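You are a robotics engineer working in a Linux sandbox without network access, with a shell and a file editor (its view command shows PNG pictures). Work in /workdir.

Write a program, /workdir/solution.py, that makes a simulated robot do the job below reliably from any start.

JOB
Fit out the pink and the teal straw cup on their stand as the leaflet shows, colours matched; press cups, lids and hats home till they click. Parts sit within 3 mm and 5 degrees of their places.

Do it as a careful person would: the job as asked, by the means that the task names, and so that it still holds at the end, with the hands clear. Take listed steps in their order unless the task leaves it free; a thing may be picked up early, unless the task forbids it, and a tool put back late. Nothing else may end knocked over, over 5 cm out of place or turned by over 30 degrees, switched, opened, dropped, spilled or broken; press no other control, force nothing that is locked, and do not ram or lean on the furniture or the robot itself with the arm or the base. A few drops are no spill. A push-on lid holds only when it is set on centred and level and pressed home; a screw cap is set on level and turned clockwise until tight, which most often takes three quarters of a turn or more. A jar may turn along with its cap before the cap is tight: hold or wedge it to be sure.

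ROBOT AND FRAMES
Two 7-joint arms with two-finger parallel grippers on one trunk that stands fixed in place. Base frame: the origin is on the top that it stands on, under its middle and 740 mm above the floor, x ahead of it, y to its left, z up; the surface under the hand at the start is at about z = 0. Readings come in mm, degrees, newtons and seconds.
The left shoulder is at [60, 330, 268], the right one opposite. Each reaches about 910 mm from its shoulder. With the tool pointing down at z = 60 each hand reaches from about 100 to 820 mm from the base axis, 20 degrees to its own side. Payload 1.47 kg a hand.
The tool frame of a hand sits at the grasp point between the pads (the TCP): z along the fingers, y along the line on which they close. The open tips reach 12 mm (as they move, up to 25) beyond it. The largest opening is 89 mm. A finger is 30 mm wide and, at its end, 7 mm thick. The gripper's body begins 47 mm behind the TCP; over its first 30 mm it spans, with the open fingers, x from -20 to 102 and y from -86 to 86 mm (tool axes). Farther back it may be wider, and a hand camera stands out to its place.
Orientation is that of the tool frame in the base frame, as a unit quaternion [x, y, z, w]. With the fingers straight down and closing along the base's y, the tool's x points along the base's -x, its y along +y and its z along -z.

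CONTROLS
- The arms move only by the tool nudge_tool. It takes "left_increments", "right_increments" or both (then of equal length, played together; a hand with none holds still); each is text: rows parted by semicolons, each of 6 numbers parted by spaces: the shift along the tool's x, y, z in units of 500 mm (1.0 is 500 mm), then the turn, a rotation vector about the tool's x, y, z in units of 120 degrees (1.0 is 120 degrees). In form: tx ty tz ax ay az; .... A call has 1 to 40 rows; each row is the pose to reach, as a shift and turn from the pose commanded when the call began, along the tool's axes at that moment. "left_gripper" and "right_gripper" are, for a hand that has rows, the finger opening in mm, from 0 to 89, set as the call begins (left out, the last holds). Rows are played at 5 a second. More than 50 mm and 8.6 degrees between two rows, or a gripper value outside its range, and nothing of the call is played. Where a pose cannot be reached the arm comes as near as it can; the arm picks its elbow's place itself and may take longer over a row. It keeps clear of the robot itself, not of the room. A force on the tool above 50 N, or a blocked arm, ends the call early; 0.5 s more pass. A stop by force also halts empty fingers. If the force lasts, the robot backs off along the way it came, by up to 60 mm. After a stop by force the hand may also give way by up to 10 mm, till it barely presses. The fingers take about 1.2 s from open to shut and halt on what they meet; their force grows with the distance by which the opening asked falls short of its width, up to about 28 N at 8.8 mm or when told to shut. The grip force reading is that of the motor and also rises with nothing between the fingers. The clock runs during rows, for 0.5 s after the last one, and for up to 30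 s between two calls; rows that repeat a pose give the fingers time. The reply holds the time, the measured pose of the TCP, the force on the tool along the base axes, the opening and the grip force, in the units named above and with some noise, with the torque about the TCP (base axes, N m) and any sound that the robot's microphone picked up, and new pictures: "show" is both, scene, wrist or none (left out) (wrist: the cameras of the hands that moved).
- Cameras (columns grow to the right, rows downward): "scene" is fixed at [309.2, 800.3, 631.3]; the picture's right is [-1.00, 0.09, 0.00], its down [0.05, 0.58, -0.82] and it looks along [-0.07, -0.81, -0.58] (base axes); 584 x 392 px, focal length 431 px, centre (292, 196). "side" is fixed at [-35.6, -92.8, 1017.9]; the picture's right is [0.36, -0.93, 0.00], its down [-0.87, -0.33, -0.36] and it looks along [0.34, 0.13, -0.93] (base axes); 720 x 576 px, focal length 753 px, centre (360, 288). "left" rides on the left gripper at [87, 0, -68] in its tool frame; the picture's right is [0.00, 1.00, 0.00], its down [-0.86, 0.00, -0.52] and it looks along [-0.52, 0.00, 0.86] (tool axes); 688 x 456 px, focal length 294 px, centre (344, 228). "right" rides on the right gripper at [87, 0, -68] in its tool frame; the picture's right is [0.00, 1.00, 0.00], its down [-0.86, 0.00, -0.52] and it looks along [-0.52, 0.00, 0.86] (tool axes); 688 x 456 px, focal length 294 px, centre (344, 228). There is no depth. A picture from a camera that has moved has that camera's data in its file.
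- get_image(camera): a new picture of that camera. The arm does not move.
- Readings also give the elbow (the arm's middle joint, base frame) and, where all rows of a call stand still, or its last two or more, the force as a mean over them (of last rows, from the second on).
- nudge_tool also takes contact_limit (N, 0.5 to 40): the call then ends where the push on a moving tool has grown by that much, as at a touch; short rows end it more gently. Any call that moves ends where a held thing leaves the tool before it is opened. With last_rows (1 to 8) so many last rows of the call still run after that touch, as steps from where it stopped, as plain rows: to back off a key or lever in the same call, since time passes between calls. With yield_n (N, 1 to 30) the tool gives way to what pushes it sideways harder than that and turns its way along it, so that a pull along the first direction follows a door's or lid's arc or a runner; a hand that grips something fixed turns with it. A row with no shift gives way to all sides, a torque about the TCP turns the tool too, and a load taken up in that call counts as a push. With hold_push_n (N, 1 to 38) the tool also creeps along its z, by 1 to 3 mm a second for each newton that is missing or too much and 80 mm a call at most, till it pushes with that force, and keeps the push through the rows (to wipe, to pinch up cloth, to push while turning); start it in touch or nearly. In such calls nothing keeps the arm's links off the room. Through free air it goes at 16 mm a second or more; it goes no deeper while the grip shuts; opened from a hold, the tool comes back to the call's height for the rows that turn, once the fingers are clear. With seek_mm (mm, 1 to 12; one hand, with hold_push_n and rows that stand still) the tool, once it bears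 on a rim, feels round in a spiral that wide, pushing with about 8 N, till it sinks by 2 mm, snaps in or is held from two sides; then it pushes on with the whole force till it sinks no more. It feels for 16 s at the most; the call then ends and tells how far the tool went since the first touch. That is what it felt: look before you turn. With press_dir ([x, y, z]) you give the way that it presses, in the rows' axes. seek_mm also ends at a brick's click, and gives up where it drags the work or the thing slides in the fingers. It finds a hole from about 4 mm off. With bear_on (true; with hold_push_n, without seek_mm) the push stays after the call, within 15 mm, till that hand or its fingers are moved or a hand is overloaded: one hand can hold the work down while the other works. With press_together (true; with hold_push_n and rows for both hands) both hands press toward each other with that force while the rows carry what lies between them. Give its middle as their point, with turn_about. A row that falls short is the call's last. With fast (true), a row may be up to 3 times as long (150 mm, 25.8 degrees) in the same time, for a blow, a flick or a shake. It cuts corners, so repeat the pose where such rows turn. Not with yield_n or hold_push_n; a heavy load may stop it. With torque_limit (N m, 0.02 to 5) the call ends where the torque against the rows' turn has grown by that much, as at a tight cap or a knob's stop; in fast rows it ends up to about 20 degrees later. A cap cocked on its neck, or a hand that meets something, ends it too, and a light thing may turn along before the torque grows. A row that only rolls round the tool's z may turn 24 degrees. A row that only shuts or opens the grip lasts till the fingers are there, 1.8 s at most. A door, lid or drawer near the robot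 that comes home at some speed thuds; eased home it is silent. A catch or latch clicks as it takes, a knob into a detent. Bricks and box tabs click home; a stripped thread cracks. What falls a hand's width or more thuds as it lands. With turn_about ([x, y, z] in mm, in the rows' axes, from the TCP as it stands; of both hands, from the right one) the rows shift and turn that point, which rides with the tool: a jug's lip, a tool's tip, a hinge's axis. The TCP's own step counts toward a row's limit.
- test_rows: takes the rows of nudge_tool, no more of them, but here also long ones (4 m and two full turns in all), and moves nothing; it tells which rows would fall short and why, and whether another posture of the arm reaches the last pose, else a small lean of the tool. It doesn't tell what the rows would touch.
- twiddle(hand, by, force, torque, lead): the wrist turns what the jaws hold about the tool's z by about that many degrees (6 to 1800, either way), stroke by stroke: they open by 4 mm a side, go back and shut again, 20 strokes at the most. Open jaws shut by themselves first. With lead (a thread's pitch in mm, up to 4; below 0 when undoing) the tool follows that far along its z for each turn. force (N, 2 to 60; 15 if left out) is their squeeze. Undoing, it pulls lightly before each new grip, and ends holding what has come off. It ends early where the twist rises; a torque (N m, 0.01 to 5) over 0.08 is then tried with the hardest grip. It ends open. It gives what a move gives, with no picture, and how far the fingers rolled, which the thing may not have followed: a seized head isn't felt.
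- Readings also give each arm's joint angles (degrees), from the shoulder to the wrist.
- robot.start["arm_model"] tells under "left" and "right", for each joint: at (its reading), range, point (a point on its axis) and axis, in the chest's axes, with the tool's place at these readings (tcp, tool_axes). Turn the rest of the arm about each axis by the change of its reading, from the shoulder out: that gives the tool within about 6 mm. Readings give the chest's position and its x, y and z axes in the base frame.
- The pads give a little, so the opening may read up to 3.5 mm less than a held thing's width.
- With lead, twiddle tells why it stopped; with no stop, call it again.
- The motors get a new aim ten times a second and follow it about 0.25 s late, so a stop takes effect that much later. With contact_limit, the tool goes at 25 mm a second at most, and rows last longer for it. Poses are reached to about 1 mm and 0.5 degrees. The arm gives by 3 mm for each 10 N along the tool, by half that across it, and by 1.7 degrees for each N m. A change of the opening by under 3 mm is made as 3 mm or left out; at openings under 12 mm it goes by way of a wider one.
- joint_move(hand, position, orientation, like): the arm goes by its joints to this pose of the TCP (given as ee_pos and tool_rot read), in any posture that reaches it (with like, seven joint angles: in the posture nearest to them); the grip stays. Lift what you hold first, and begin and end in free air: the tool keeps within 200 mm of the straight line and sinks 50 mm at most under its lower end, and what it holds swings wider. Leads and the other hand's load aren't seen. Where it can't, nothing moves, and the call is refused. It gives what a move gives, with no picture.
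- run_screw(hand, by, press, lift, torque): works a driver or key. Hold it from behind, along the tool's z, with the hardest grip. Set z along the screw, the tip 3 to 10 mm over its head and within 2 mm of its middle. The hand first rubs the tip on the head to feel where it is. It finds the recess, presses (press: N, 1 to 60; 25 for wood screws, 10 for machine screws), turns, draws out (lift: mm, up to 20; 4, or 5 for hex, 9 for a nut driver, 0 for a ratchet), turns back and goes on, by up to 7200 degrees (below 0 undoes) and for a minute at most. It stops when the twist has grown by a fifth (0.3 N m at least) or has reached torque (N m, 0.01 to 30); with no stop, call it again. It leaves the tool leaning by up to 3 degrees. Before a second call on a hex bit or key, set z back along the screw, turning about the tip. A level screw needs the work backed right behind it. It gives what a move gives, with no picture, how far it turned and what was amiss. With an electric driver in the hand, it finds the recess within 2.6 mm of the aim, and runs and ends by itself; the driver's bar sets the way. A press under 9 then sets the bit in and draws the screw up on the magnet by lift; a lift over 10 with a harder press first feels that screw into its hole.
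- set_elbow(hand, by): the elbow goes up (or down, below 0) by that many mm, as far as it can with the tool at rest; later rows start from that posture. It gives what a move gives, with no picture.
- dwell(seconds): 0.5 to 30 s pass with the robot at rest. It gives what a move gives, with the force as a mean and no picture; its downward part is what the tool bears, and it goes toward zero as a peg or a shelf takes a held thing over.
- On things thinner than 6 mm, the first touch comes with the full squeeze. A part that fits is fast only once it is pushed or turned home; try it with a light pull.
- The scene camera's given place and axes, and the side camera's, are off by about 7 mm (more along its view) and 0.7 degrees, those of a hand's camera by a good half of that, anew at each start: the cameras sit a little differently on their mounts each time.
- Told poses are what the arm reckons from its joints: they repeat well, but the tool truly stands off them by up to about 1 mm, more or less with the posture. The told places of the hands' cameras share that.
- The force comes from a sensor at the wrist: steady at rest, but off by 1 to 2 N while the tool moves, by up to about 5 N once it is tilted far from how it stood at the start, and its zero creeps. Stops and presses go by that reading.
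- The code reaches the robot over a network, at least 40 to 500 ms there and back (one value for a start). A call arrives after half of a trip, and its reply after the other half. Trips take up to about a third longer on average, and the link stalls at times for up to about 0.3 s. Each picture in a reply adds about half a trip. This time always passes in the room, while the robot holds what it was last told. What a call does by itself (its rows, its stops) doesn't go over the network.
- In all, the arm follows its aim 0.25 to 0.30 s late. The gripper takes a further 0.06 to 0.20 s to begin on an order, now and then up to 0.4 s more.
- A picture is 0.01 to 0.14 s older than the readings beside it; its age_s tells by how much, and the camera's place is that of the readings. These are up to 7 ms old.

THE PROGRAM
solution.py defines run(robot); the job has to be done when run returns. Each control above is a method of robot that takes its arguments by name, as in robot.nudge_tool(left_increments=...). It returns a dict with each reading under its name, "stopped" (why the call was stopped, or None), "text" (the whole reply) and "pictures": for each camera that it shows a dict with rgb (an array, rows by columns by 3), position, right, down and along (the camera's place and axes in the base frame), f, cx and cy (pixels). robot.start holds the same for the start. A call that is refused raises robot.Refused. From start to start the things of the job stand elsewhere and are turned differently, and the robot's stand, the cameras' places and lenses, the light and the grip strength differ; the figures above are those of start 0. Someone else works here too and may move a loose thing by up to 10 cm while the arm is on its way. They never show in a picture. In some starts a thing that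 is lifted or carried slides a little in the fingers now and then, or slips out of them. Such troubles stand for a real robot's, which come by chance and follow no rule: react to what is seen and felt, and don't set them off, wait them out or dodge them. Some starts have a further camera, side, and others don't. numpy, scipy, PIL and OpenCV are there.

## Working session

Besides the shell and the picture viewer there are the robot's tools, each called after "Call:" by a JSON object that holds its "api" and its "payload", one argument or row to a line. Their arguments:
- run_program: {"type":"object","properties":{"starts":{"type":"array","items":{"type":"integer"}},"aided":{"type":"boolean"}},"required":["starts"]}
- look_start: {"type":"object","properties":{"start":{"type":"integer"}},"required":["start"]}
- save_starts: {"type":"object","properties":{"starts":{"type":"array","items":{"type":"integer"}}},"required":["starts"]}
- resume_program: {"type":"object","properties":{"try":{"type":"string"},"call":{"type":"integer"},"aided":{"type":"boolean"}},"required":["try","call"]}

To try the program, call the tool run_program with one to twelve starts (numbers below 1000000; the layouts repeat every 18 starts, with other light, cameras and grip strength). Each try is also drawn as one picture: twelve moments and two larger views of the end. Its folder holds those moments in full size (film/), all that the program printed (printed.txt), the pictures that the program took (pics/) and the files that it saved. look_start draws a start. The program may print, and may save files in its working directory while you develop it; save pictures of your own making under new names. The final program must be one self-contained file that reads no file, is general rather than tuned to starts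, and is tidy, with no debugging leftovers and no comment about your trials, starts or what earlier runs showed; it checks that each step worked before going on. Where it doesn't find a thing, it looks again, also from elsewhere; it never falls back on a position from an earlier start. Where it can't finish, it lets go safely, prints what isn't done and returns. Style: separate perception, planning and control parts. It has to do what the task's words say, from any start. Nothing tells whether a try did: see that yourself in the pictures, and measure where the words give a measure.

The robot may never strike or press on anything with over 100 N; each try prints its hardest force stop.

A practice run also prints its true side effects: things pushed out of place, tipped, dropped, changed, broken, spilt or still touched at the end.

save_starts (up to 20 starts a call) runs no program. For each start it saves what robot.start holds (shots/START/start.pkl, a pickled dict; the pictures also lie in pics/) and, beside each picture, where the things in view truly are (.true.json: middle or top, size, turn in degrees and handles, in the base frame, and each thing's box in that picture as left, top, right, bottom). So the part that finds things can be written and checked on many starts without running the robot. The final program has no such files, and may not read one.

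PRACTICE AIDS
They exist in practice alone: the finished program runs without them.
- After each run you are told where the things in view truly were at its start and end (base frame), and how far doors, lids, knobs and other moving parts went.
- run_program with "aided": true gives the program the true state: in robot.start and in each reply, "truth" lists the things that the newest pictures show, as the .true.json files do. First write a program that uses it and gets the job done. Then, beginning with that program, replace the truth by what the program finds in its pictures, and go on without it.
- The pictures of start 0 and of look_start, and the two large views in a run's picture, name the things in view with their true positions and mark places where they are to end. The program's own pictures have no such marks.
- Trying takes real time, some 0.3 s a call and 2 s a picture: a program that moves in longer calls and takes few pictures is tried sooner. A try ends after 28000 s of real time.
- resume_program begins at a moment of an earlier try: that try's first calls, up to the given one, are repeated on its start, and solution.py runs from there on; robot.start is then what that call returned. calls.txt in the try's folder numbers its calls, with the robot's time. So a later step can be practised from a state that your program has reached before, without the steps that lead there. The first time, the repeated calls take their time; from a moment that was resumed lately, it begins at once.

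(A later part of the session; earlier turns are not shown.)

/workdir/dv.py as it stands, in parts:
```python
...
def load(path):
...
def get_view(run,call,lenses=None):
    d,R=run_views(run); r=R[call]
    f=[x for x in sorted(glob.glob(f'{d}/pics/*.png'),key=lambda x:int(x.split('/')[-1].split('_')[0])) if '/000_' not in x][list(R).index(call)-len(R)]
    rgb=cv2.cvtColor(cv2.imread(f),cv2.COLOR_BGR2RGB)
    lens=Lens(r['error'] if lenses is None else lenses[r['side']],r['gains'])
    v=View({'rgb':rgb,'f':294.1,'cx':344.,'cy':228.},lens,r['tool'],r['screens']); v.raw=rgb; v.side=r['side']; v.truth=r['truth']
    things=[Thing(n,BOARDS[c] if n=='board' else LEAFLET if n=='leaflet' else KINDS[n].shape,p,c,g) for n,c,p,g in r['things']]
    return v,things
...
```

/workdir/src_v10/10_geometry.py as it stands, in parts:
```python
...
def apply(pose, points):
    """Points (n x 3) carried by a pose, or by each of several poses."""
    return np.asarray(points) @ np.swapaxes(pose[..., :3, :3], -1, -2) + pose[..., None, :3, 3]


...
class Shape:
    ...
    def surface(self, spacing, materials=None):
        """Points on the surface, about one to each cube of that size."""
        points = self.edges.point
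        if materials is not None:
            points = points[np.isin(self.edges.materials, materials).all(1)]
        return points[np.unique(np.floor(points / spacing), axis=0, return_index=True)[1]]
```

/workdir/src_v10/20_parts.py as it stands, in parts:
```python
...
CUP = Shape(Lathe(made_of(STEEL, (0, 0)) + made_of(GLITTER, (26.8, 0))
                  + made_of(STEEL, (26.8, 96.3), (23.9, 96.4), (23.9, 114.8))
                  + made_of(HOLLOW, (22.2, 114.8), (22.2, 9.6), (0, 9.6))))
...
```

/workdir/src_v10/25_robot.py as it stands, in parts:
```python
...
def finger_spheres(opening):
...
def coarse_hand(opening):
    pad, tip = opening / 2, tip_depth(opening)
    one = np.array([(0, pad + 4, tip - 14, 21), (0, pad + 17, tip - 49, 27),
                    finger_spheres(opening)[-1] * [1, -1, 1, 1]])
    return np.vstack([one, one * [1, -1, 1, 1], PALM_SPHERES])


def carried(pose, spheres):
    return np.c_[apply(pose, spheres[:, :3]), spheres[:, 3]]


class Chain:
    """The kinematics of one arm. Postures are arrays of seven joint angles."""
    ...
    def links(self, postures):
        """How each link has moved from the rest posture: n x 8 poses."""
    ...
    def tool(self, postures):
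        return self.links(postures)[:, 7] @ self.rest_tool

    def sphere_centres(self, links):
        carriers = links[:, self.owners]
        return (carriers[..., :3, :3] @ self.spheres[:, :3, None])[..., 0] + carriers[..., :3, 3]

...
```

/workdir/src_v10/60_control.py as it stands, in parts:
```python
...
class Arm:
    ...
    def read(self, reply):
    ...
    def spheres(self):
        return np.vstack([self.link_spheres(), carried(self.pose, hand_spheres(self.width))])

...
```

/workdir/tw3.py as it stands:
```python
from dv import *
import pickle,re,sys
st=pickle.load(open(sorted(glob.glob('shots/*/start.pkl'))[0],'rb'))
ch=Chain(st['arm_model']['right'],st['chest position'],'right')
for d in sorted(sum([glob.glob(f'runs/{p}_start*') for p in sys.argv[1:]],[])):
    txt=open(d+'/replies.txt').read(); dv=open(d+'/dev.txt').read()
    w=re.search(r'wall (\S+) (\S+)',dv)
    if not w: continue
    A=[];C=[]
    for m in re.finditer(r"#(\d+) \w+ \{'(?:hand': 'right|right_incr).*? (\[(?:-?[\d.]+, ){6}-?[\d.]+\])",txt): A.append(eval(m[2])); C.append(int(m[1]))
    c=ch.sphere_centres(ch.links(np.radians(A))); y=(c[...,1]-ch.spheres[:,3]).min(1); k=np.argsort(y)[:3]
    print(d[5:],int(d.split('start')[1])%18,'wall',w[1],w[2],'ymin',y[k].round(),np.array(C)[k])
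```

Call:
{"api": "run_program", "payload": {
  "starts": [393,388,383,394,395,380,385,391,386,389],
  "aided": true
}}

```text
start 393: the program ran to its end; ended at 1184 s after 620 calls; force stops 0; side effects: none; picture: runs/037_start393/film.png
truly, at the start (base frame, mm): white cup stand middle [336.0, 60.0, 13.0], turned -177.0 degrees; pink cup boot middle [231.0, -74.0, 21.0], turned -12.0 degrees; pink handle ring middle [413.0, -120.0, 40.0], turned -90.0 degrees; pink straw middle [418.0, -260.0, 91.0], turned -90.0 degrees; snowflake charm middle [238.0, -170.0, 21.0], turned -90.0 degrees; teal cup boot middle [232.0, 279.0, 21.0], turned -53.0 degrees; teal handle ring middle [419.0, 327.0, 40.0], turned -91.0 degrees; teal straw middle [426.0, 467.0, 91.0], turned -91.0 degrees; snowflake charm middle [245.0, 380.0, 21.0], turned -91.0 degrees; pink glitter cup middle [360.0, -234.0, 35.0], turned 68.0 degrees; pink cup lid middle [315.0, -96.0, 17.0], turned 82.0 degrees; pink straw hat middle [315.0, -34.0, 7.0], turned 134.0 degrees; teal glitter cup middle [364.0, 457.0, 35.0], turned 160.0 degrees; teal cup lid middle [330.0, 349.0, 17.0], turned -91.0 degrees; teal straw hat middle [219.0, 431.0, 15.0], turned 160.0 degrees; pink parts board middle [328.0, -170.0, 32.0], turned -90.0 degrees
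truly, at the end (base frame, mm): white cup stand middle [336.0, 60.0, 13.0], turned -177.0 degrees; pink cup boot middle [405.0, 63.0, 29.0], turned 5.0 degrees; pink handle ring middle [404.0, 63.0, 100.0], turned 2.0 degrees; pink straw middle [405.0, 62.0, 113.0], turned -43.0 degrees; snowflake charm middle [405.0, 63.0, 149.0], turned -177.0 degrees; teal cup boot middle [268.0, 55.0, 29.0], turned -64.0 degrees; teal handle ring middle [268.0, 55.0, 100.0], turned -177.0 degrees; teal straw middle [267.0, 55.0, 113.0], turned -161.0 degrees; snowflake charm middle [268.0, 55.0, 149.0], turned -179.0 degrees; pink glitter cup middle [405.0, 63.0, 78.0], turned 28.0 degrees; pink cup lid middle [405.0, 63.0, 136.0], turned 98.0 degrees; pink straw hat middle [405.0, 62.0, 199.0], turned -97.0 degrees; teal glitter cup middle [268.0, 55.0, 78.0], turned -15.0 degrees; teal cup lid middle [268.0, 55.0, 136.0], turned -163.0 degrees; teal straw hat middle [268.0, 55.0, 199.0], turned 11.0 degrees; teal parts board middle [335.0, 378.0, 32.0], turned -91.0 degrees
Setback at the pink cup: the cup is not seen where it was.

start 388: the program ran to its end; ended at 1168 s after 624 calls; force stops 0; side effects: none; picture: runs/037_start388/film.png
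truly, at the start (base frame, mm): white cup stand middle [323.0, 103.0, 13.0], turned -166.0 degrees; pink cup boot middle [253.0, -101.0, 21.0], turned -91.0 degrees; pink handle ring middle [423.0, -129.0, 40.0], turned -91.0 degrees; pink straw middle [425.0, -269.0, 91.0], turned -91.0 degrees; snowflake charm middle [247.0, -176.0, 21.0], turned -91.0 degrees; teal cup boot middle [217.0, 258.0, 21.0], turned 177.0 degrees; teal handle ring middle [417.0, 328.0, 40.0], turned -83.0 degrees; teal straw middle [405.0, 467.0, 91.0], turned -83.0 degrees; snowflake charm middle [237.0, 357.0, 21.0], turned -83.0 degrees; pink glitter cup middle [230.0, -253.0, 35.0], turned 15.0 degrees; pink cup lid middle [339.0, -179.0, 17.0], turned -55.0 degrees; pink straw hat middle [344.0, -37.0, 7.0], turned 95.0 degrees; teal glitter cup middle [323.0, 442.0, 66.0], turned -83.0 degrees; teal cup lid middle [309.0, 249.0, 17.0], turned -28.0 degrees; teal straw hat middle [218.0, 397.0, 15.0], turned -100.0 degrees; leaflet middle [588.0, 44.0, 133.0], turned -89.0 degrees
truly, at the end (base frame, mm): white cup stand middle [323.0, 103.0, 13.0], turned -166.0 degrees; pink cup boot middle [388.0, 120.0, 29.0], turned -62.0 degrees; pink handle ring middle [388.0, 120.0, 100.0], turned 15.0 degrees; pink straw middle [388.0, 120.0, 113.0], turned -22.0 degrees; snowflake charm middle [388.0, 121.0, 149.0], turned -166.0 degrees; teal cup boot middle [257.0, 86.0, 29.0], turned 162.0 degrees; teal handle ring middle [257.0, 86.0, 100.0], turned -165.0 degrees; teal straw middle [257.0, 85.0, 113.0], turned -153.0 degrees; snowflake charm middle [257.0, 86.0, 149.0], turned -165.0 degrees; pink glitter cup middle [388.0, 120.0, 78.0], turned -60.0 degrees; pink cup lid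 middle [388.0, 120.0, 136.0], turned -10.0 degrees; pink straw hat middle [388.0, 120.0, 199.0], turned -119.0 degrees; teal glitter cup middle [257.0, 86.0, 78.0], turned -159.0 degrees; teal cup lid middle [257.0, 86.0, 136.0], turned -58.0 degrees; teal straw hat middle [257.0, 85.0, 199.0], turned 68.0 degrees; teal parts board middle [327.0, 367.0, 32.0], turned -83.0 degrees
Setback at the pink cup: the cup has moved.

start 383: the program ran to its end; ended at 1367 s after 678 calls; force stops 0; side effects: none; picture: runs/037_start383/film.png
truly, at the start (base frame, mm): white cup stand middle [378.0, 102.0, 13.0], turned -92.0 degrees; pink cup boot middle [228.0, -106.0, 21.0], turned 24.0 degrees; pink handle ring middle [410.0, -162.0, 40.0], turned -96.0 degrees; pink straw middle [401.0, -302.0, 91.0], turned -96.0 degrees; snowflake charm middle [231.0, -195.0, 21.0], turned -96.0 degrees; teal cup boot middle [217.0, 454.0, 21.0], turned 32.0 degrees; teal handle ring middle [415.0, 332.0, 40.0], turned -89.0 degrees; teal straw middle [418.0, 472.0, 91.0], turned -89.0 degrees; snowflake charm middle [239.0, 380.0, 21.0], turned -89.0 degrees; pink glitter cup middle [308.0, -250.0, 35.0], turned -179.0 degrees; pink cup lid middle [337.0, -162.0, 17.0], turned 176.0 degrees; pink straw hat middle [207.0, -237.0, 16.0], turned -11.0 degrees; teal glitter cup middle [305.0, 397.0, 35.0], turned 179.0 degrees; teal cup lid middle [244.0, 269.0, 17.0], turned -83.0 degrees; teal straw hat middle [412.0, 430.0, 15.0], turned 4.0 degrees; teal parts board middle [329.0, 381.0, 32.0], turned -89.0 degrees
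truly, at the end (base frame, mm): white cup stand middle [378.0, 102.0, 13.0], turned -92.0 degrees; pink cup boot middle [381.0, 170.0, 29.0], turned -67.0 degrees; pink handle ring middle [381.0, 170.0, 100.0], turned 88.0 degrees; pink straw middle [381.0, 170.0, 113.0], turned -23.0 degrees; snowflake charm middle [381.0, 170.0, 149.0], turned -153.0 degrees; teal cup boot middle [376.0, 34.0, 29.0], turned -15.0 degrees; teal handle ring middle [376.0, 35.0, 100.0], turned -93.0 degrees; teal straw middle [376.0, 35.0, 113.0], turned -152.0 degrees; snowflake charm middle [376.0, 34.0, 149.0], turned -92.0 degrees; pink glitter cup middle [381.0, 170.0, 78.0], turned -132.0 degrees; pink cup lid middle [381.0, 170.0, 136.0], turned -141.0 degrees; pink straw hat middle [381.0, 170.0, 199.0], turned -40.0 degrees; teal glitter cup middle [376.0, 34.0, 78.0], turned -39.0 degrees; teal cup lid middle [376.0, 34.0, 136.0], turned 154.0 degrees; teal straw hat middle [376.0, 35.0, 199.0], turned 82.0 degrees; teal parts board middle [329.0, 381.0, 32.0], turned -89.0 degrees
Setback at the pink cup: the cup has moved.
LEANT 127 ['the right forearm leant on something, up to 38 N']
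Setback at the pink cup: the right arm was stopped: stopped (right hand): the arm was blocked (forearm on something outside); the commanded pose is now the measured one.
LEANT 128 ['the right forearm leant on something, up to 7 N']
LEANT 129 ['the right forearm leant on something, up to 44 N']
Setback at the pink cup: the right arm was stopped: stopped (right hand): the arm was blocked (forearm on something outside); the commanded pose is now the measured one.
LEANT 130 ['the right forearm leant on something, up to 23 N']
LEANT 131 ['the right forearm leant on something, up to 16 N']
LEANT 133 ['the right forearm leant on something, up to 21 N']
Setback at the pink cup: the cup has moved.
Setback at the pink straw: the straw has moved.

start 394: the program ran to its end; ended at 1484 s after 648 calls; force stops 0; side effects: none; picture: runs/037_start394/film.png
truly, at the start (base frame, mm): white cup stand middle [302.0, 54.0, 13.0], turned -65.0 degrees; pink cup boot middle [238.0, -153.0, 21.0], turned -100.0 degrees; pink handle ring middle [402.0, -206.0, 40.0], turned -100.0 degrees; pink straw middle [383.0, -345.0, 91.0], turned -100.0 degrees; snowflake charm middle [221.0, -226.0, 21.0], turned -100.0 degrees; teal cup boot middle [243.0, 255.0, 21.0], turned -90.0 degrees; teal handle ring middle [413.0, 280.0, 40.0], turned -90.0 degrees; teal straw middle [418.0, 420.0, 91.0], turned -90.0 degrees; snowflake charm middle [238.0, 330.0, 21.0], turned -90.0 degrees; pink glitter cup middle [313.0, -292.0, 35.0], turned -7.0 degrees; pink cup lid middle [309.0, -211.0, 17.0], turned -100.0 degrees; pink straw hat middle [208.0, -300.0, 22.0], turned -100.0 degrees; teal glitter cup middle [333.0, 405.0, 66.0], turned -90.0 degrees; teal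 cup lid middle [323.0, 300.0, 17.0], turned -90.0 degrees; teal straw hat middle [180.0, 396.0, 7.0], turned 153.0 degrees; leaflet middle [605.0, 1.0, 133.0], turned -91.0 degrees
truly, at the end (base frame, mm): white cup stand middle [302.0, 54.0, 13.0], turned -65.0 degrees; pink cup boot middle [273.0, 115.0, 29.0], turned -120.0 degrees; pink handle ring middle [273.0, 116.0, 100.0], turned -66.0 degrees; pink straw middle [273.0, 115.0, 113.0], turned -28.0 degrees; snowflake charm middle [274.0, 115.0, 149.0], turned -66.0 degrees; teal cup boot middle [331.0, -8.0, 29.0], turned -125.0 degrees; teal handle ring middle [331.0, -9.0, 100.0], turned 115.0 degrees; teal straw middle [330.0, -9.0, 113.0], turned -153.0 degrees; snowflake charm middle [331.0, -8.0, 149.0], turned -126.0 degrees; pink glitter cup middle [273.0, 115.0, 78.0], turned -107.0 degrees; pink cup lid middle [273.0, 115.0, 136.0], turned -121.0 degrees; pink straw hat middle [274.0, 115.0, 199.0], turned -89.0 degrees; teal glitter cup middle [331.0, -8.0, 78.0], turned -168.0 degrees; teal cup lid middle [331.0, -8.0, 136.0], turned 115.0 degrees; teal straw hat middle [331.0, -8.0, 199.0], turned -101.0 degrees; pink parts board middle [309.0, -241.0, 31.0], turned -100.0 degrees
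Setback at the pink cup: the cup is not where it was.
Setback at the pink straw: the straw has moved.

start 395: the program ran to its end; ended at 1228 s after 612 calls; force stops 0; side effects: none; picture: runs/037_start395/film.png
truly, at the start (base frame, mm): white cup stand middle [399.0, 58.0, 13.0], turned -96.0 degrees; pink cup boot middle [235.0, -122.0, 21.0], turned 66.0 degrees; pink handle ring middle [429.0, -167.0, 40.0], turned -88.0 degrees; pink straw middle [439.0, -307.0, 91.0], turned -88.0 degrees; snowflake charm middle [256.0, -223.0, 21.0], turned -88.0 degrees; teal cup boot middle [214.0, 251.0, 21.0], turned -89.0 degrees; teal handle ring middle [383.0, 280.0, 40.0], turned -89.0 degrees; teal straw middle [385.0, 420.0, 91.0], turned -89.0 degrees; snowflake charm middle [207.0, 326.0, 21.0], turned -89.0 degrees; pink glitter cup middle [353.0, -295.0, 66.0], turned -88.0 degrees; pink cup lid middle [340.0, -152.0, 17.0], turned 2.0 degrees; pink straw hat middle [289.0, -272.0, 16.0], turned 146.0 degrees; teal glitter cup middle [313.0, 400.0, 35.0], turned 179.0 degrees; teal cup lid middle [293.0, 298.0, 17.0], turned -89.0 degrees; teal straw hat middle [255.0, 355.0, 15.0], turned -152.0 degrees; pink parts board middle [346.0, -220.0, 32.0], turned -88.0 degrees
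truly, at the end (base frame, mm): white cup stand middle [399.0, 58.0, 13.0], turned -96.0 degrees; pink cup boot middle [406.0, 127.0, 29.0], turned -6.0 degrees; pink handle ring middle [407.0, 127.0, 100.0], turned 84.0 degrees; snowflake charm middle [406.0, 127.0, 149.0], turned -156.0 degrees; teal cup boot middle [391.0, -9.0, 29.0], turned -110.0 degrees; teal handle ring middle [392.0, -9.0, 100.0], turned -96.0 degrees; teal straw middle [391.0, -10.0, 113.0], turned -170.0 degrees; snowflake charm middle [391.0, -10.0, 149.0], turned -97.0 degrees; pink glitter cup middle [406.0, 127.0, 78.0], turned -19.0 degrees; pink cup lid middle [406.0, 127.0, 136.0], turned 41.0 degrees; pink straw hat middle [407.0, 126.0, 199.0], turned -88.0 degrees; teal glitter cup middle [391.0, -9.0, 78.0], turned 73.0 degrees; teal cup lid middle [391.0, -9.0, 136.0], turned -73.0 degrees; teal straw hat middle [391.0, -10.0, 199.0], turned 76.0 degrees; pink parts board middle [346.0, -220.0, 32.0], turned -88.0 degrees; teal parts board middle [297.0, 328.0, 32.0], turned -89.0 degrees

start 380: the program ran to its end; ended at 1301 s after 658 calls; force stops 0; side effects: none; picture: runs/037_start380/film.png
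truly, at the start (base frame, mm): white cup stand middle [345.0, -40.0, 13.0], turned -93.0 degrees; pink cup boot middle [224.0, -189.0, 20.0], turned 157.0 degrees; pink handle ring middle [413.0, -270.0, 40.0], turned -90.0 degrees; pink straw middle [418.0, -410.0, 91.0], turned -90.0 degrees; snowflake charm middle [238.0, -320.0, 21.0], turned -90.0 degrees; teal cup boot middle [207.0, 170.0, 21.0], turned -96.0 degrees; teal handle ring middle [379.0, 177.0, 40.0], turned -96.0 degrees; teal straw middle [398.0, 316.0, 91.0], turned -96.0 degrees; snowflake charm middle [210.0, 245.0, 21.0], turned -96.0 degrees; pink glitter cup middle [297.0, -391.0, 35.0], turned 136.0 degrees; pink cup lid middle [323.0, -290.0, 17.0], turned -90.0 degrees; pink straw hat middle [175.0, -371.0, 7.0], turned -65.0 degrees; teal glitter cup middle [239.0, 326.0, 35.0], turned 108.0 degrees; teal cup lid middle [291.0, 206.0, 17.0], turned -96.0 degrees; teal straw hat middle [257.0, 152.0, 15.0], turned 174.0 degrees; leaflet middle [590.0, -176.0, 133.0], turned -83.0 degrees
truly, at the end (base frame, mm): white cup stand middle [345.0, -40.0, 13.0], turned -93.0 degrees; pink cup boot middle [347.0, 28.0, 29.0], turned 132.0 degrees; pink handle ring middle [347.0, 28.0, 100.0], turned -93.0 degrees; pink straw middle [347.0, 28.0, 113.0], turned -32.0 degrees; snowflake charm middle [348.0, 28.0, 149.0], turned -92.0 degrees; teal cup boot middle [342.0, -108.0, 29.0], turned -52.0 degrees; teal handle ring middle [342.0, -108.0, 100.0], turned 88.0 degrees; teal straw middle [342.0, -108.0, 113.0], turned 112.0 degrees; snowflake charm middle [342.0, -108.0, 149.0], turned -33.0 degrees; pink glitter cup middle [347.0, 28.0, 78.0], turned -120.0 degrees; pink cup lid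 middle [347.0, 28.0, 136.0], turned -62.0 degrees; pink straw hat middle [347.0, 28.0, 199.0], turned 103.0 degrees; teal glitter cup middle [342.0, -108.0, 78.0], turned -155.0 degrees; teal cup lid middle [342.0, -108.0, 136.0], turned -53.0 degrees; teal straw hat middle [342.0, -108.0, 199.0], turned 111.0 degrees; pink parts board middle [328.0, -320.0, 32.0], turned -90.0 degrees
Setback at the pink cup: the cup is not where it was.

start 385: the program ran to its end; ended at 1551 s after 668 calls; force stops 0; side effects: none; picture: runs/037_start385/film.png
truly, at the start (base frame, mm): white cup stand middle [231.0, 37.0, 13.0], turned -161.0 degrees; pink cup boot middle [183.0, -136.0, 21.0], turned 11.0 degrees; pink handle ring middle [376.0, -170.0, 40.0], turned -89.0 degrees; pink straw middle [383.0, -310.0, 91.0], turned -89.0 degrees; snowflake charm middle [202.0, -222.0, 21.0], turned -89.0 degrees; teal cup boot middle [193.0, 255.0, 21.0], turned -90.0 degrees; teal handle ring middle [363.0, 280.0, 40.0], turned -90.0 degrees; teal straw middle [368.0, 420.0, 91.0], turned -90.0 degrees; snowflake charm middle [188.0, 330.0, 21.0], turned -90.0 degrees; pink glitter cup middle [297.0, -296.0, 66.0], turned -89.0 degrees; pink cup lid middle [286.0, -191.0, 17.0], turned -89.0 degrees; pink straw hat middle [242.0, -274.0, 16.0], turned 91.0 degrees; teal glitter cup middle [279.0, 378.0, 35.0], turned -54.0 degrees; teal cup lid middle [273.0, 300.0, 17.0], turned -90.0 degrees; teal straw hat middle [144.0, 406.0, 7.0], turned 138.0 degrees; leaflet middle [553.0, -3.0, 133.0], turned -88.0 degrees
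truly, at the end (base frame, mm): white cup stand middle [231.0, 37.0, 13.0], turned -161.0 degrees; pink cup boot middle [296.0, 59.0, 29.0], turned -29.0 degrees; pink handle ring middle [296.0, 59.0, 100.0], turned 19.0 degrees; pink straw middle [295.0, 59.0, 113.0], turned -10.0 degrees; snowflake charm middle [296.0, 59.0, 149.0], turned -98.0 degrees; teal cup boot middle [167.0, 15.0, 29.0], turned -56.0 degrees; teal handle ring middle [166.0, 15.0, 100.0], turned -160.0 degrees; teal straw middle [167.0, 15.0, 113.0], turned -175.0 degrees; snowflake charm middle [168.0, 15.0, 149.0], turned -101.0 degrees; pink glitter cup middle [296.0, 59.0, 78.0], turned -25.0 degrees; pink cup lid middle [296.0, 59.0, 136.0], turned -85.0 degrees; pink straw hat middle [295.0, 59.0, 199.0], turned -78.0 degrees; teal glitter cup middle [167.0, 15.0, 78.0], turned -8.0 degrees; teal cup lid middle [167.0, 15.0, 136.0], turned 171.0 degrees; teal straw hat middle [167.0, 15.0, 199.0], turned -29.0 degrees; pink parts board middle [292.0, -221.0, 32.0], turned -89.0 degrees
Setback at the pink cup: the cup has moved.
Setback at the teal cup: the cup is not seen where it was.

start 391: the program ran to its end; ended at 1414 s after 723 calls; force stops 0; side effects: none; picture: runs/037_start391/film.png
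truly, at the start (base frame, mm): white cup stand middle [300.0, -4.0, 13.0], turned 176.0 degrees; pink cup boot middle [224.0, -174.0, 21.0], turned -122.0 degrees; pink handle ring middle [418.0, -227.0, 40.0], turned -98.0 degrees; pink straw middle [404.0, -367.0, 91.0], turned -98.0 degrees; snowflake charm middle [238.0, -253.0, 21.0], turned -98.0 degrees; teal cup boot middle [259.0, 198.0, 21.0], turned -86.0 degrees; teal handle ring middle [427.0, 234.0, 40.0], turned -86.0 degrees; teal straw middle [423.0, 374.0, 91.0], turned -86.0 degrees; snowflake charm middle [250.0, 273.0, 21.0], turned -86.0 degrees; pink glitter cup middle [301.0, -327.0, 35.0], turned -36.0 degrees; pink cup lid middle [327.0, -235.0, 17.0], turned -98.0 degrees; pink straw hat middle [228.0, -327.0, 22.0], turned -98.0 degrees; teal glitter cup middle [340.0, 353.0, 66.0], turned -86.0 degrees; teal cup lid middle [336.0, 248.0, 17.0], turned -86.0 degrees; teal straw hat middle [205.0, 353.0, 14.0], turned 79.0 degrees; pink parts board middle [327.0, -265.0, 32.0], turned -98.0 degrees
truly, at the end (base frame, mm): white cup stand middle [300.0, -4.0, 13.0], turned 176.0 degrees; pink cup boot middle [367.0, -9.0, 29.0], turned -144.0 degrees; pink handle ring middle [367.0, -10.0, 100.0], turned -5.0 degrees; pink straw middle [367.0, -10.0, 113.0], turned -42.0 degrees; snowflake charm middle [367.0, -9.0, 149.0], turned -124.0 degrees; teal cup boot middle [231.0, 2.0, 29.0], turned -92.0 degrees; teal handle ring middle [232.0, 2.0, 100.0], turned 176.0 degrees; teal straw middle [231.0, 2.0, 113.0], turned -150.0 degrees; snowflake charm middle [232.0, 1.0, 149.0], turned -122.0 degrees; pink glitter cup middle [367.0, -9.0, 78.0], turned 52.0 degrees; pink cup lid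 middle [367.0, -9.0, 136.0], turned -57.0 degrees; pink straw hat middle [367.0, -9.0, 199.0], turned -109.0 degrees; teal glitter cup middle [231.0, 2.0, 78.0], turned -135.0 degrees; teal cup lid middle [231.0, 2.0, 136.0], turned -135.0 degrees; teal straw hat middle [231.0, 2.0, 199.0], turned 94.0 degrees; pink parts board middle [327.0, -265.0, 32.0], turned -98.0 degrees
Setback at the pink cup: the cup is not where it was.
Setback at the teal cup: the cup and its place are not as expected.
Setback at the teal cup: the cup slipped out of the fingers.

start 386: the program ran to its end; ended at 1269 s after 655 calls; force stops 0; side effects: none; picture: runs/037_start386/film.png
truly, at the start (base frame, mm): white cup stand middle [286.0, -16.0, 13.0], turned 176.0 degrees; pink cup boot middle [209.0, -252.0, 21.0], turned -89.0 degrees; pink handle ring middle [380.0, -274.0, 40.0], turned -89.0 degrees; pink straw middle [387.0, -414.0, 91.0], turned -89.0 degrees; snowflake charm middle [205.0, -327.0, 21.0], turned -89.0 degrees; teal cup boot middle [196.0, 132.0, 20.0], turned 29.0 degrees; teal handle ring middle [413.0, 180.0, 40.0], turned -90.0 degrees; teal straw middle [418.0, 320.0, 91.0], turned -90.0 degrees; snowflake charm middle [238.0, 230.0, 21.0], turned -90.0 degrees; pink glitter cup middle [293.0, -363.0, 35.0], turned -42.0 degrees; pink cup lid middle [288.0, -244.0, 17.0], turned -14.0 degrees; pink straw hat middle [223.0, -379.0, 16.0], turned 141.0 degrees; teal glitter cup middle [360.0, 305.0, 35.0], turned 168.0 degrees; teal cup lid middle [323.0, 200.0, 17.0], turned -90.0 degrees; teal straw hat middle [215.0, 312.0, 15.0], turned 60.0 degrees; pink parts board middle [295.0, -326.0, 32.0], turned -89.0 degrees
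truly, at the end (base frame, mm): white cup stand middle [286.0, -16.0, 13.0], turned 176.0 degrees; pink cup boot middle [354.0, -21.0, 29.0], turned -78.0 degrees; pink handle ring middle [355.0, -22.0, 100.0], turned -3.0 degrees; pink straw middle [354.0, -22.0, 113.0], turned -16.0 degrees; snowflake charm middle [353.0, -21.0, 149.0], turned -64.0 degrees; teal cup boot middle [219.0, -12.0, 29.0], turned 23.0 degrees; teal handle ring middle [220.0, -12.0, 100.0], turned 176.0 degrees; teal straw middle [219.0, -11.0, 113.0], turned -152.0 degrees; snowflake charm middle [219.0, -12.0, 149.0], turned -125.0 degrees; pink glitter cup middle [354.0, -21.0, 78.0], turned 172.0 degrees; pink cup lid middle [354.0, -21.0, 136.0], turned 13.0 degrees; pink straw hat middle [353.0, -21.0, 199.0], turned -90.0 degrees; teal glitter cup middle [219.0, -12.0, 78.0], turned -23.0 degrees; teal cup lid middle [219.0, -12.0, 136.0], turned -139.0 degrees; teal straw hat middle [219.0, -12.0, 199.0], turned 21.0 degrees; pink parts board middle [295.0, -326.0, 32.0], turned -89.0 degrees
Setback at the pink cup: the cup is not where it was.

start 389: the program ran to its end; ended at 1602 s after 724 calls; force stops 0; side effects: none; picture: runs/037_start389/film.png
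truly, at the start (base frame, mm): white cup stand middle [274.0, 20.0, 13.0], turned 18.0 degrees; pink cup boot middle [233.0, -188.0, 21.0], turned 145.0 degrees; pink handle ring middle [419.0, -225.0, 40.0], turned -92.0 degrees; pink straw middle [418.0, -365.0, 91.0], turned -92.0 degrees; snowflake charm middle [242.0, -268.0, 21.0], turned -92.0 degrees; teal cup boot middle [259.0, 198.0, 21.0], turned -90.0 degrees; teal handle ring middle [429.0, 223.0, 40.0], turned -90.0 degrees; teal straw middle [435.0, 363.0, 91.0], turned -90.0 degrees; snowflake charm middle [254.0, 273.0, 21.0], turned -90.0 degrees; pink glitter cup middle [333.0, -347.0, 66.0], turned -92.0 degrees; pink cup lid middle [336.0, -219.0, 17.0], turned 10.0 degrees; pink straw hat middle [298.0, -136.0, 11.0], turned 128.0 degrees; teal glitter cup middle [253.0, 339.0, 35.0], turned -47.0 degrees; teal cup lid middle [335.0, 214.0, 17.0], turned -94.0 degrees; teal straw hat middle [439.0, 333.0, 15.0], turned -14.0 degrees; leaflet middle [597.0, 17.0, 133.0], turned -89.0 degrees
truly, at the end (base frame, mm): white cup stand middle [274.0, 20.0, 13.0], turned 18.0 degrees; pink cup boot middle [210.0, -2.0, 29.0], turned 133.0 degrees; pink handle ring middle [210.0, -2.0, 100.0], turned 19.0 degrees; pink straw middle [210.0, -3.0, 113.0], turned -14.0 degrees; snowflake charm middle [210.0, -2.0, 149.0], turned -44.0 degrees; teal cup boot middle [339.0, 42.0, 29.0], turned -102.0 degrees; teal handle ring middle [339.0, 42.0, 100.0], turned -161.0 degrees; teal straw middle [338.0, 41.0, 113.0], turned -133.0 degrees; snowflake charm middle [339.0, 42.0, 149.0], turned -101.0 degrees; pink glitter cup middle [210.0, -2.0, 78.0], turned -45.0 degrees; pink cup lid middle [210.0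, -2.0, 136.0], turned 60.0 degrees; pink straw hat middle [210.0, -2.0, 199.0], turned -5.0 degrees; teal glitter cup middle [339.0, 42.0, 78.0], turned 45.0 degrees; teal cup lid middle [339.0, 42.0, 136.0], turned -91.0 degrees; teal straw hat middle [339.0, 42.0, 199.0], turned 115.0 degrees; pink parts board middle [331.0, -272.0, 32.0], turned -92.0 degrees
LEANT 182 ['the right upper arm leant on something, up to 8 N']
Setback at the teal cup: the cup and its place are not as expected.
Setback at the teal cup: the cup and its place are not as expected.
Setback at the teal cup: the cup is not seen where it was.
```

```bash
cd /workdir; d=runs/037_start383; grep wall $d/dev.txt; grep -E "^#(11[89]|12[0-9]|13[0-9]) " $d/replies.txt | grep -v -E "get_image|dwell" | sed -E 's/\[[-0-9., ]*\] \[[-0-9., ]*\] [0-9.]+ [0-9.]+ \[/[/; s/\["right joints allow[^"]*"//' | cut -c1-330; awk -F'[# ]' '$2>=105 && $2<=140' $d/dev.txt | grep -v " still " | cut -c1-200; echo; d=runs/037_start389; grep wall $d/dev.txt; grep -E "^#(17[6-9]|18[0-6]) " $d/replies.txt | grep -v -E "get_image|dwell" | sed -E 's/\[[-0-9., ]*\] \[[-0-9., ]*\] [0-9.]+ [0-9.]+ \[/[/; s/\["right joints allow[^"]*"//' | cut -c1-330;  awk -F'[# ]' '$2>=170 && $2<=260' $d/dev.txt | grep -v " still " | cut -c1-230
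```

```text
#24 wall -498.0 -485.0
#120 nudge_tool {'right_increments': '1 rows to [0.1, -0.9, 5.0, -1.0, -0.0, -0.0]'} 318.7 [304.0, -243.5, 85.0] [5.6, -25.5, 25.2, 165.9, -3.5, 42.7, -155.9]  ]
#121 nudge_tool {'right_increments': '8 rows to [-0.0, -0.0, 40.0, 0.0, -0.0, -0.0]', 'contact_limit': 5.0} 320.9 [304.6, -253.0, 46.5] [0.7, -17.1, 27.3, 168.1, -10.1, 32.3, -151.3]  ]
#123 nudge_tool {'right_increments': '2 rows to [0.0, 0.0, 0.0, 0.0, 0.0, 0.0]', 'right_gripper': 43.6} 323.6 [304.7, -252.9, 46.7] [0.7, -17.1, 27.2, 168.1, -10.1, 32.3, -151.4]  ]
#125 nudge_tool {'right_increments': '13 rows to [0.0, -14.5, -58.2, 0.0, 0.0, 0.0]', 'contact_limit': 14} 327.9 [305.2, -253.3, 106.4] [5.3, -30.5, 23.6, 165.2, -2.0, 47.7, -159.9]  ]
#126 nudge_tool {'right_increments': '3 rows to [0.0, -19.9, -79.9, 0.0, 0.0, 0.0]'} 329.1 [305.1, -253.5, 189.3] [6.5, -40.8, 20.0, 156.8, -0.6, 65.8, -165.0]  ]
#127 joint_move {'hand': 'right'} 331.3 [321.2, -256.7, 200.9] [14.6, -48.0, 8.5, 162.0, -4.9, 58.1, -136.8] STOP stopped (right hand): the arm was blocked (forearm on something outside); the commanded pose is now the measured one ['the right forearm leant on something, up to 38 N', 'hardest press of base, trunk or arm so far: 3
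#129 joint_move {'hand': 'right'} 334.3 [323.3, -257.6, 202.1] [14.5, -48.4, 8.6, 162.3, -5.4, 57.5, -133.9] STOP stopped (right hand): the arm was blocked (forearm on something outside); the commanded pose is now the measured one ['the right forearm leant on something, up to 44 N', 'hardest press of base, trunk or arm so far: 4
#133 joint_move {'hand': 'right'} 345.1 [392.0, -118.7, 265.4] [19.4, -20.2, 15.6, 131.7, -3.2, 63.3, -117.8]  ['the right forearm leant on something, up to 21 N', 'hardest press of base, trunk or arm so far: 44 N', 'stops so far: 2']
#134 joint_move {'hand': 'right'} 347.2 [224.0, 31.7, 189.0] [32.0, -13.2, 32.3, 135.4, 8.4, 56.1, -91.6]  ['hardest press of base, trunk or arm so far: 44 N', 'stops so far: 2']
#135 nudge_tool {'right_increments': '5 rows to [-0.6, -0.0, 131.9, 0.0, -0.0, -0.0]'} 348.8 [222.8, 30.8, 56.4] [31.2, 5.6, 33.9, 144.1, -5.5, 31.4, -80.8]  , 'hardest press of base, trunk or arm so far: 44 N', 'stops so far: 2']
#136 nudge_tool {'right_increments': '8 rows to [-0.1, 0.0, 24.0, -0.0, 0.0, 0.0]', 'contact_limit': 4.0} 350.9 [223.4, 31.1, 40.0] [31.8, 9.0, 32.6, 144.2, -9.5, 28.6, -78.0] STOP stopped in row 8 (right hand): the force on the tool changed by as much as was asked; the commanded pose now lies on the row's line, as far along as 
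#137 nudge_tool {'right_increments': '2 rows to [0.0, 0.0, 0.0, 0.0, 0.0, 0.0]', 'right_gripper': 62.6} 353.2 [222.8, 31.4, 39.0] [31.9, 9.1, 32.6, 144.2, -9.7, 28.4, -77.7]  , 'hardest press of base, trunk or arm so far: 44 N', 'stops so far: 2']
#138 nudge_tool {'right_increments': '5 rows to [0.2, -0.0, -50.0, 0.0, 0.0, 0.0]'} 354.8 [222.9, 31.9, 89.5] [30.5, -0.4, 35.2, 142.9, 0.8, 37.4, -85.4]  , 'hardest press of base, trunk or arm so far: 44 N', 'stops so far: 2']
#139 nudge_tool {'right_increments': '3 rows to [0.3, -0.0, -80.3, 0.0, 0.0, 0.0]'} 356.5 [222.5, 30.9, 169.8] [31.5, -11.8, 33.2, 137.7, 8.5, 52.5, -91.5]  , 'hardest press of base, trunk or arm so far: 44 N', 'stops so far: 2']
#111 TROUBLE Mishap('the cup has moved')
#111 === GRASP <cupp [308.3, -256.1, 34.8] t90.0 h-173>  cost 10.2 w53.6 open72 lean 15/90 grip [-60.0, 0.0, 12.0] cpu 254
#127 LEANT ['the right forearm leant on something, up to 38 N', 'hardest press of base, trunk or arm so far: 38 N', 'stops so far: 1', 'stopped (right hand): the arm was blocked (forearm on something 
#127 TROUBLE Mishap('the right arm was stopped: stopped (right hand): the arm was blocked (forearm on something outside); the commanded pose is now the measured one')
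#128 LEANT ['the right forearm leant on something, up to 7 N', 'hardest press of base, trunk or arm so far: 38 N', 'stops so far: 1']
#129 LEANT ['the right forearm leant on something, up to 44 N', 'hardest press of base, trunk or arm so far: 44 N', 'stops so far: 2', 'stopped (right hand): the arm was blocked (forearm on something 
#129 TROUBLE Mishap('the right arm was stopped: stopped (right hand): the arm was blocked (forearm on something outside); the commanded pose is now the measured one')
#130 LEANT ['the right forearm leant on something, up to 23 N', 'hardest press of base, trunk or arm so far: 44 N', 'stops so far: 2']
#131 LEANT ['the right forearm leant on something, up to 16 N', 'hardest press of base, trunk or arm so far: 44 N', 'stops so far: 2']
#132 held [-0.57, 0.35, 1.12, -0.08, -0.37, -0.12] [0.39/300] true [329.0, -260.0, 191.0] t104 y-142.0
#133 LEANT ['the right forearm leant on something, up to 21 N', 'hardest press of base, trunk or arm so far: 44 N', 'stops so far: 2']
#140 === GRASP <cupp [225.0, 30.0, 26.8] t90.0 h150>  cost 7.1 w53.6 open72 lean 45/45 grip [37.1, -0.0, 51.1] cpu 294

#25 wall -602.0 -575.3198785507042
#176 joint_move {'hand': 'left'} 422.5 [312.9, -89.7, 352.7] [68.5, -18.6, 9.0, 139.5, 90.6, -20.2, -35.7]  []
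#179 joint_move {'hand': 'left'} 424.6 [246.0, -160.2, 424.5] [66.2, -20.8, 13.8, 134.7, 75.8, -7.4, -28.7]  []
#180 joint_move {'hand': 'left'} 426.0 [163.6, -199.1, 486.7] [73.2, -22.0, 11.1, 129.2, 64.0, 2.4, -26.3]  []
#181 joint_move {'hand': 'left'} 427.5 [9.1, -194.5, 563.4] [78.6, -25.5, 12.7, 118.7, 39.8, 24.9, -19.4]  []
#182 joint_move {'hand': 'left'} 430.9 [335.1, 28.7, 213.7] [65.9, 10.0, 0.8, 112.3, -32.7, 90.3, -40.5]  ['the right upper arm leant on something, up to 8 N']
#185 nudge_tool {'left_increments': '3 rows to [61.8, -0.3, 61.9, -0.0, -0.0, 0.0]'} 439.6 [335.2, 28.4, 126.7] [64.7, 17.7, 1.3, 116.9, -34.1, 79.9, -34.1]  ["left joints allow a turn about the tool's z of: [140.0, -210.0]"]
#186 nudge_tool {'right_increments': '2 rows to [0.0, 0.0, 0.0, 0.0, 0.0, 0.0]', 'right_gripper': 89.0} 441.5 [349.6, -296.1, 296.7] [25.9, -17.2, -2.7, 123.8, -18.9, 99.1, 144.7]  ]
#177 REFUSED joint_move left [10.0, -194.0, 563.0] [80.0, -25.0, 11.0, 119.0, 39.0, 25.0, -19.0] from [68.5, -18.6, 9.0, 139.5, 90.6, -20.2, -35.7] it found no way there; nothing
#178 REFUSED joint_move left [164.0, -199.0, 486.0] [74.0, -22.0, 10.0, 129.0, 65.0, 2.0, -27.0] from [68.5, -18.6, 9.0, 139.5, 90.6, -20.2, -35.7] it found no way there; nothing
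#182 LEANT ['the right upper arm leant on something, up to 8 N']
#184 held [-2.97, -5.79, -2.57, -11.46, 5.79, 0.02] [0.31/133] true [341.0, 41.0, 206.0] t42 y-101.0
#194 held [-6.02, -13.74, 4.39, -8.67, 3.34, 0.16] [0.24/296] true [341.0, 41.0, 119.0] t42 y-101.0
#194 lineup <cupt [340.3, 40.6, 120.5] t1.5 h78> true [341.0, 41.0, 119.0] t42 y-101.0 [0.18/307] [0.46/582] [0.56/308] <boott [339.1, 40.1, 29.1] t0.1 h-12> true [339.0, 41.0, 29.0] t0 y-101.0
#194 TROUBLE Mishap('the cup and its place are not as expected')
#201 held [-1.84, -4.06, -3.04, -9.92, 4.94, -0.02] [0.30/133] true [340.0, 41.0, 206.0] t41 y-102.0
#209 held [-10.67, -19.83, 0.83, -26.12, 13.88, -0.01] [0.25/447] true [340.0, 41.0, 116.0] t41 y-102.0
#209 lineup <cupt [339.0, 39.8, 117.7] t0.3 h78> true [340.0, 41.0, 116.0] t41 y-102.0 [0.19/308] [0.45/576] [0.54/302] <boott [339.1, 40.3, 29.1] t0.1 h-12> true [339.0, 41.0, 29.0] t0 y-101.0
#209 TROUBLE Mishap('the cup and its place are not as expected')
#215 held [-1.51, -4.32, -3.13, -10.25, 4.78, 0.01] [0.26/139] true [340.0, 41.0, 206.0] t41 y-102.0
#220 === GRASP <cupt [345.0, 320.0, 65.4] t0.0 h0>  cost 2.6 w53.6 open72 lean 0/0 grip [0.0, 0.0, 93.7] cpu 260
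#248 search [('cup', 7)] <cupt [307.1, 331.4, 34.5] t89.3 h-105>
#248 TROUBLE Mishap('the cup is not seen where it was')
#248 === GRASP <cupt [307.1, 331.4, 34.8] t90.0 h165>  cost 10.8 w53.6 open72 lean 33/75 grip [-54.7, -0.0, 34.1] cpu 313
```

```bash
cd /workdir; cat > tw4.py <<'E'
from dv import *
import pickle
st=pickle.load(open(sorted(glob.glob('shots/*/start.pkl'))[0],'rb'))
CH={s:Chain(st['arm_model'][s],st['chest position'],s) for s in ('left','right')}
ch=CH['right']
for q in [[5.6,-25.5,25.2,165.9,-3.5,42.7,-155.9],[0.7,-17.1,27.3,168.1,-10.1,32.3,-151.3],[5.3,-30.5,23.6,165.2,-2.0,47.7,-159.9],[6.5,-40.8,20.0,156.8,-0.6,65.8,-165.0],[14.6,-48.0,8.5,162.0,-4.9,58.1,-136.8],[14.5,-48.4,8.6,162.3,-5.4,57.5,-133.9]]:
    c=ch.sphere_centres(ch.links(np.radians(q)))[0]; y=c[:,1]-ch.spheres[:,3]; k=y.argmin(); print(q,y[k].round(),c[k].round())
v,things=get_view('037_start389',184); cup=next(t for t in things if t.grip is not None)
right=v.screens[len(finger_spheres(50)):]
ch=CH['left']
for t in np.linspace(0,1,11):
    q=np.radians((1-t)*np.array([78.6,-25.5,12.7,118.7,39.8,24.9,-19.4])+t*np.array([65.9,10.0,0.8,112.3,-32.7,90.3,-40.5]))
    T=ch.tool(q)[0]; P=apply(T@cup.grip,CUP.surface(6.0)); H=carried(T,coarse_hand(53))
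    print(round(t,1),T[:3,3].round(),'load gap',(np.linalg.norm(P[:,None]-right[:,:3],axis=-1)-right[:,3]).min().round(),'hand gap',(np.linalg.norm(H[:,None,:3]-right[:,:3],axis=-1)-right[:,3]-H[:,3:]).min().round())
E
python3 tw4.py; grep -n "class Shape" -A45 src/10_geometry.py; python3 - <<'E'
import json,glob
for f in glob.glob('/workdir/shots/5/pics/*true.json')[:1]: print([ (t['name'],t.get('centre')) for t in json.load(open(f)) if 'board' in t['name']] if isinstance(json.load(open(f)),list) else open(f).read()[:300])
E
python3 tw3.py 037
```

```text
[5.6, -25.5, 25.2, 165.9, -3.5, 42.7, -155.9] -436.0 [  12. -383.  567.]
[0.7, -17.1, 27.3, 168.1, -10.1, 32.3, -151.3] -428.0 [  53. -375.  572.]
[5.3, -30.5, 23.6, 165.2, -2.0, 47.7, -159.9] -441.0 [ -15. -388.  561.]
[6.5, -40.8, 20.0, 156.8, -0.6, 65.8, -165.0] -453.0 [ -67. -400.  540.]
[14.6, -48.0, 8.5, 162.0, -4.9, 58.1, -136.8] -494.0 [ -92. -441.  511.]
[14.5, -48.4, 8.6, 162.3, -5.4, 57.5, -133.9] -494.0 [ -94. -441.  510.]
0.0 [   8. -194.  564.] load gap 30.0 hand gap 70.0
0.1 [  25. -204.  513.] load gap 29.0 hand gap 69.0
0.2 [  48. -206.  460.] load gap 25.0 hand gap 55.0
0.3 [  76. -200.  408.] load gap 6.0 hand gap 45.0
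0.4 [ 109. -185.  359.] load gap 24.0 hand gap 54.0
0.5 [ 145. -161.  315.] load gap 50.0 hand gap 72.0
0.6 [ 183. -131.  277.] load gap 106.0 hand gap 81.0
0.7 [222. -95. 247.] load gap 162.0 hand gap 94.0
0.8 [261. -55. 227.] load gap 190.0 hand gap 97.0
0.9 [299. -13. 215.] load gap 212.0 hand gap 91.0
1.0 [335.  29. 214.] load gap 232.0 hand gap 97.0
246:class Shape:
247-    """A rigid body made of solids."""
248-
249-    def __init__(self, *solids, spacing=3.0):
250-        self.solids = solids
251-        vertices = np.vstack([solid.skin.reshape(-1, 3) for solid in solids])
252-        self.low, self.high = vertices.min(0), vertices.max(0)
253-        self.middle = (self.low + self.high) / 2
254-        self.corners = np.array(list(product(*zip(self.low, self.high))))
255-        self.reach = np.linalg.norm(vertices - self.middle, axis=1).max()
256-        columns = zip(*(edge for solid in solids for edge in skin_edges(solid, spacing)))
257-        self.edges = Edges(*map(np.array, columns))
258-        self.edges.tangent = unit(self.edges.tangent)
259-
260-    def distance(self, points):
261-        return np.min([solid.distance(points) for solid in self.solids], axis=0)
262-
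263-    def surface(self, spacing, materials=None):
264-        """Points on the surface, about one to each cube of that size."""
265-        points = self.edges.point
266-        if materials is not None:
267-            points = points[np.isin(self.edges.materials, materials).all(1)]
268-        return points[np.unique(np.floor(points / spacing), axis=0, return_index=True)[1]]
269-
{"time_s": 0.0, "things": [{"name": "white cup stand", "centre": [378.0, 102.0, 13.0], "size": [240.0, 110.0, 25.0], "yaw": -92.0, "tilt": 0, "foot_top_z": [0.0, 25.0], "box": [254, 198, 400, 287]}, {"name": "pink cup boot", "centre": [228.0, -106.0, 21.0], "size": [60.0, 60.0, 26.0], "yaw": 24.0, "
037_start380 2 wall -652.0 -601.782343092501 ymin [-586. -586. -575.] [140 127 125]
037_start383 5 wall -498.0 -485.0 ymin [-494. -494. -475.] [129 127 523]
037_start385 7 wall -550.0 -485.0 ymin [-492. -484. -483.] [540 573 559]
037_start386 8 wall -652.0 -630.0548010790587 ymin [-598. -583. -583.] [208 109 106]
037_start388 10 wall -498.0 -485.0 ymin [-468. -466. -466.] [ 12 455  42]
037_start389 11 wall -602.0 -575.3198785507042 ymin [-557. -545. -535.] [ 41  28 119]
037_start391 13 wall -602.0 -562.2533093513013 ymin [-558. -553. -553.] [ 95 167 164]
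037_start393 15 wall -502.0 -485.0 ymin [-474. -473. -468.] [ 41 470  11]
037_start394 16 wall -552.0 -531.0888032470042 ymin [-514. -506. -503.] [ 40 479 530]
037_start395 17 wall -550.0 -485.0 ymin [-463. -463. -461.] [568 588 612]
```

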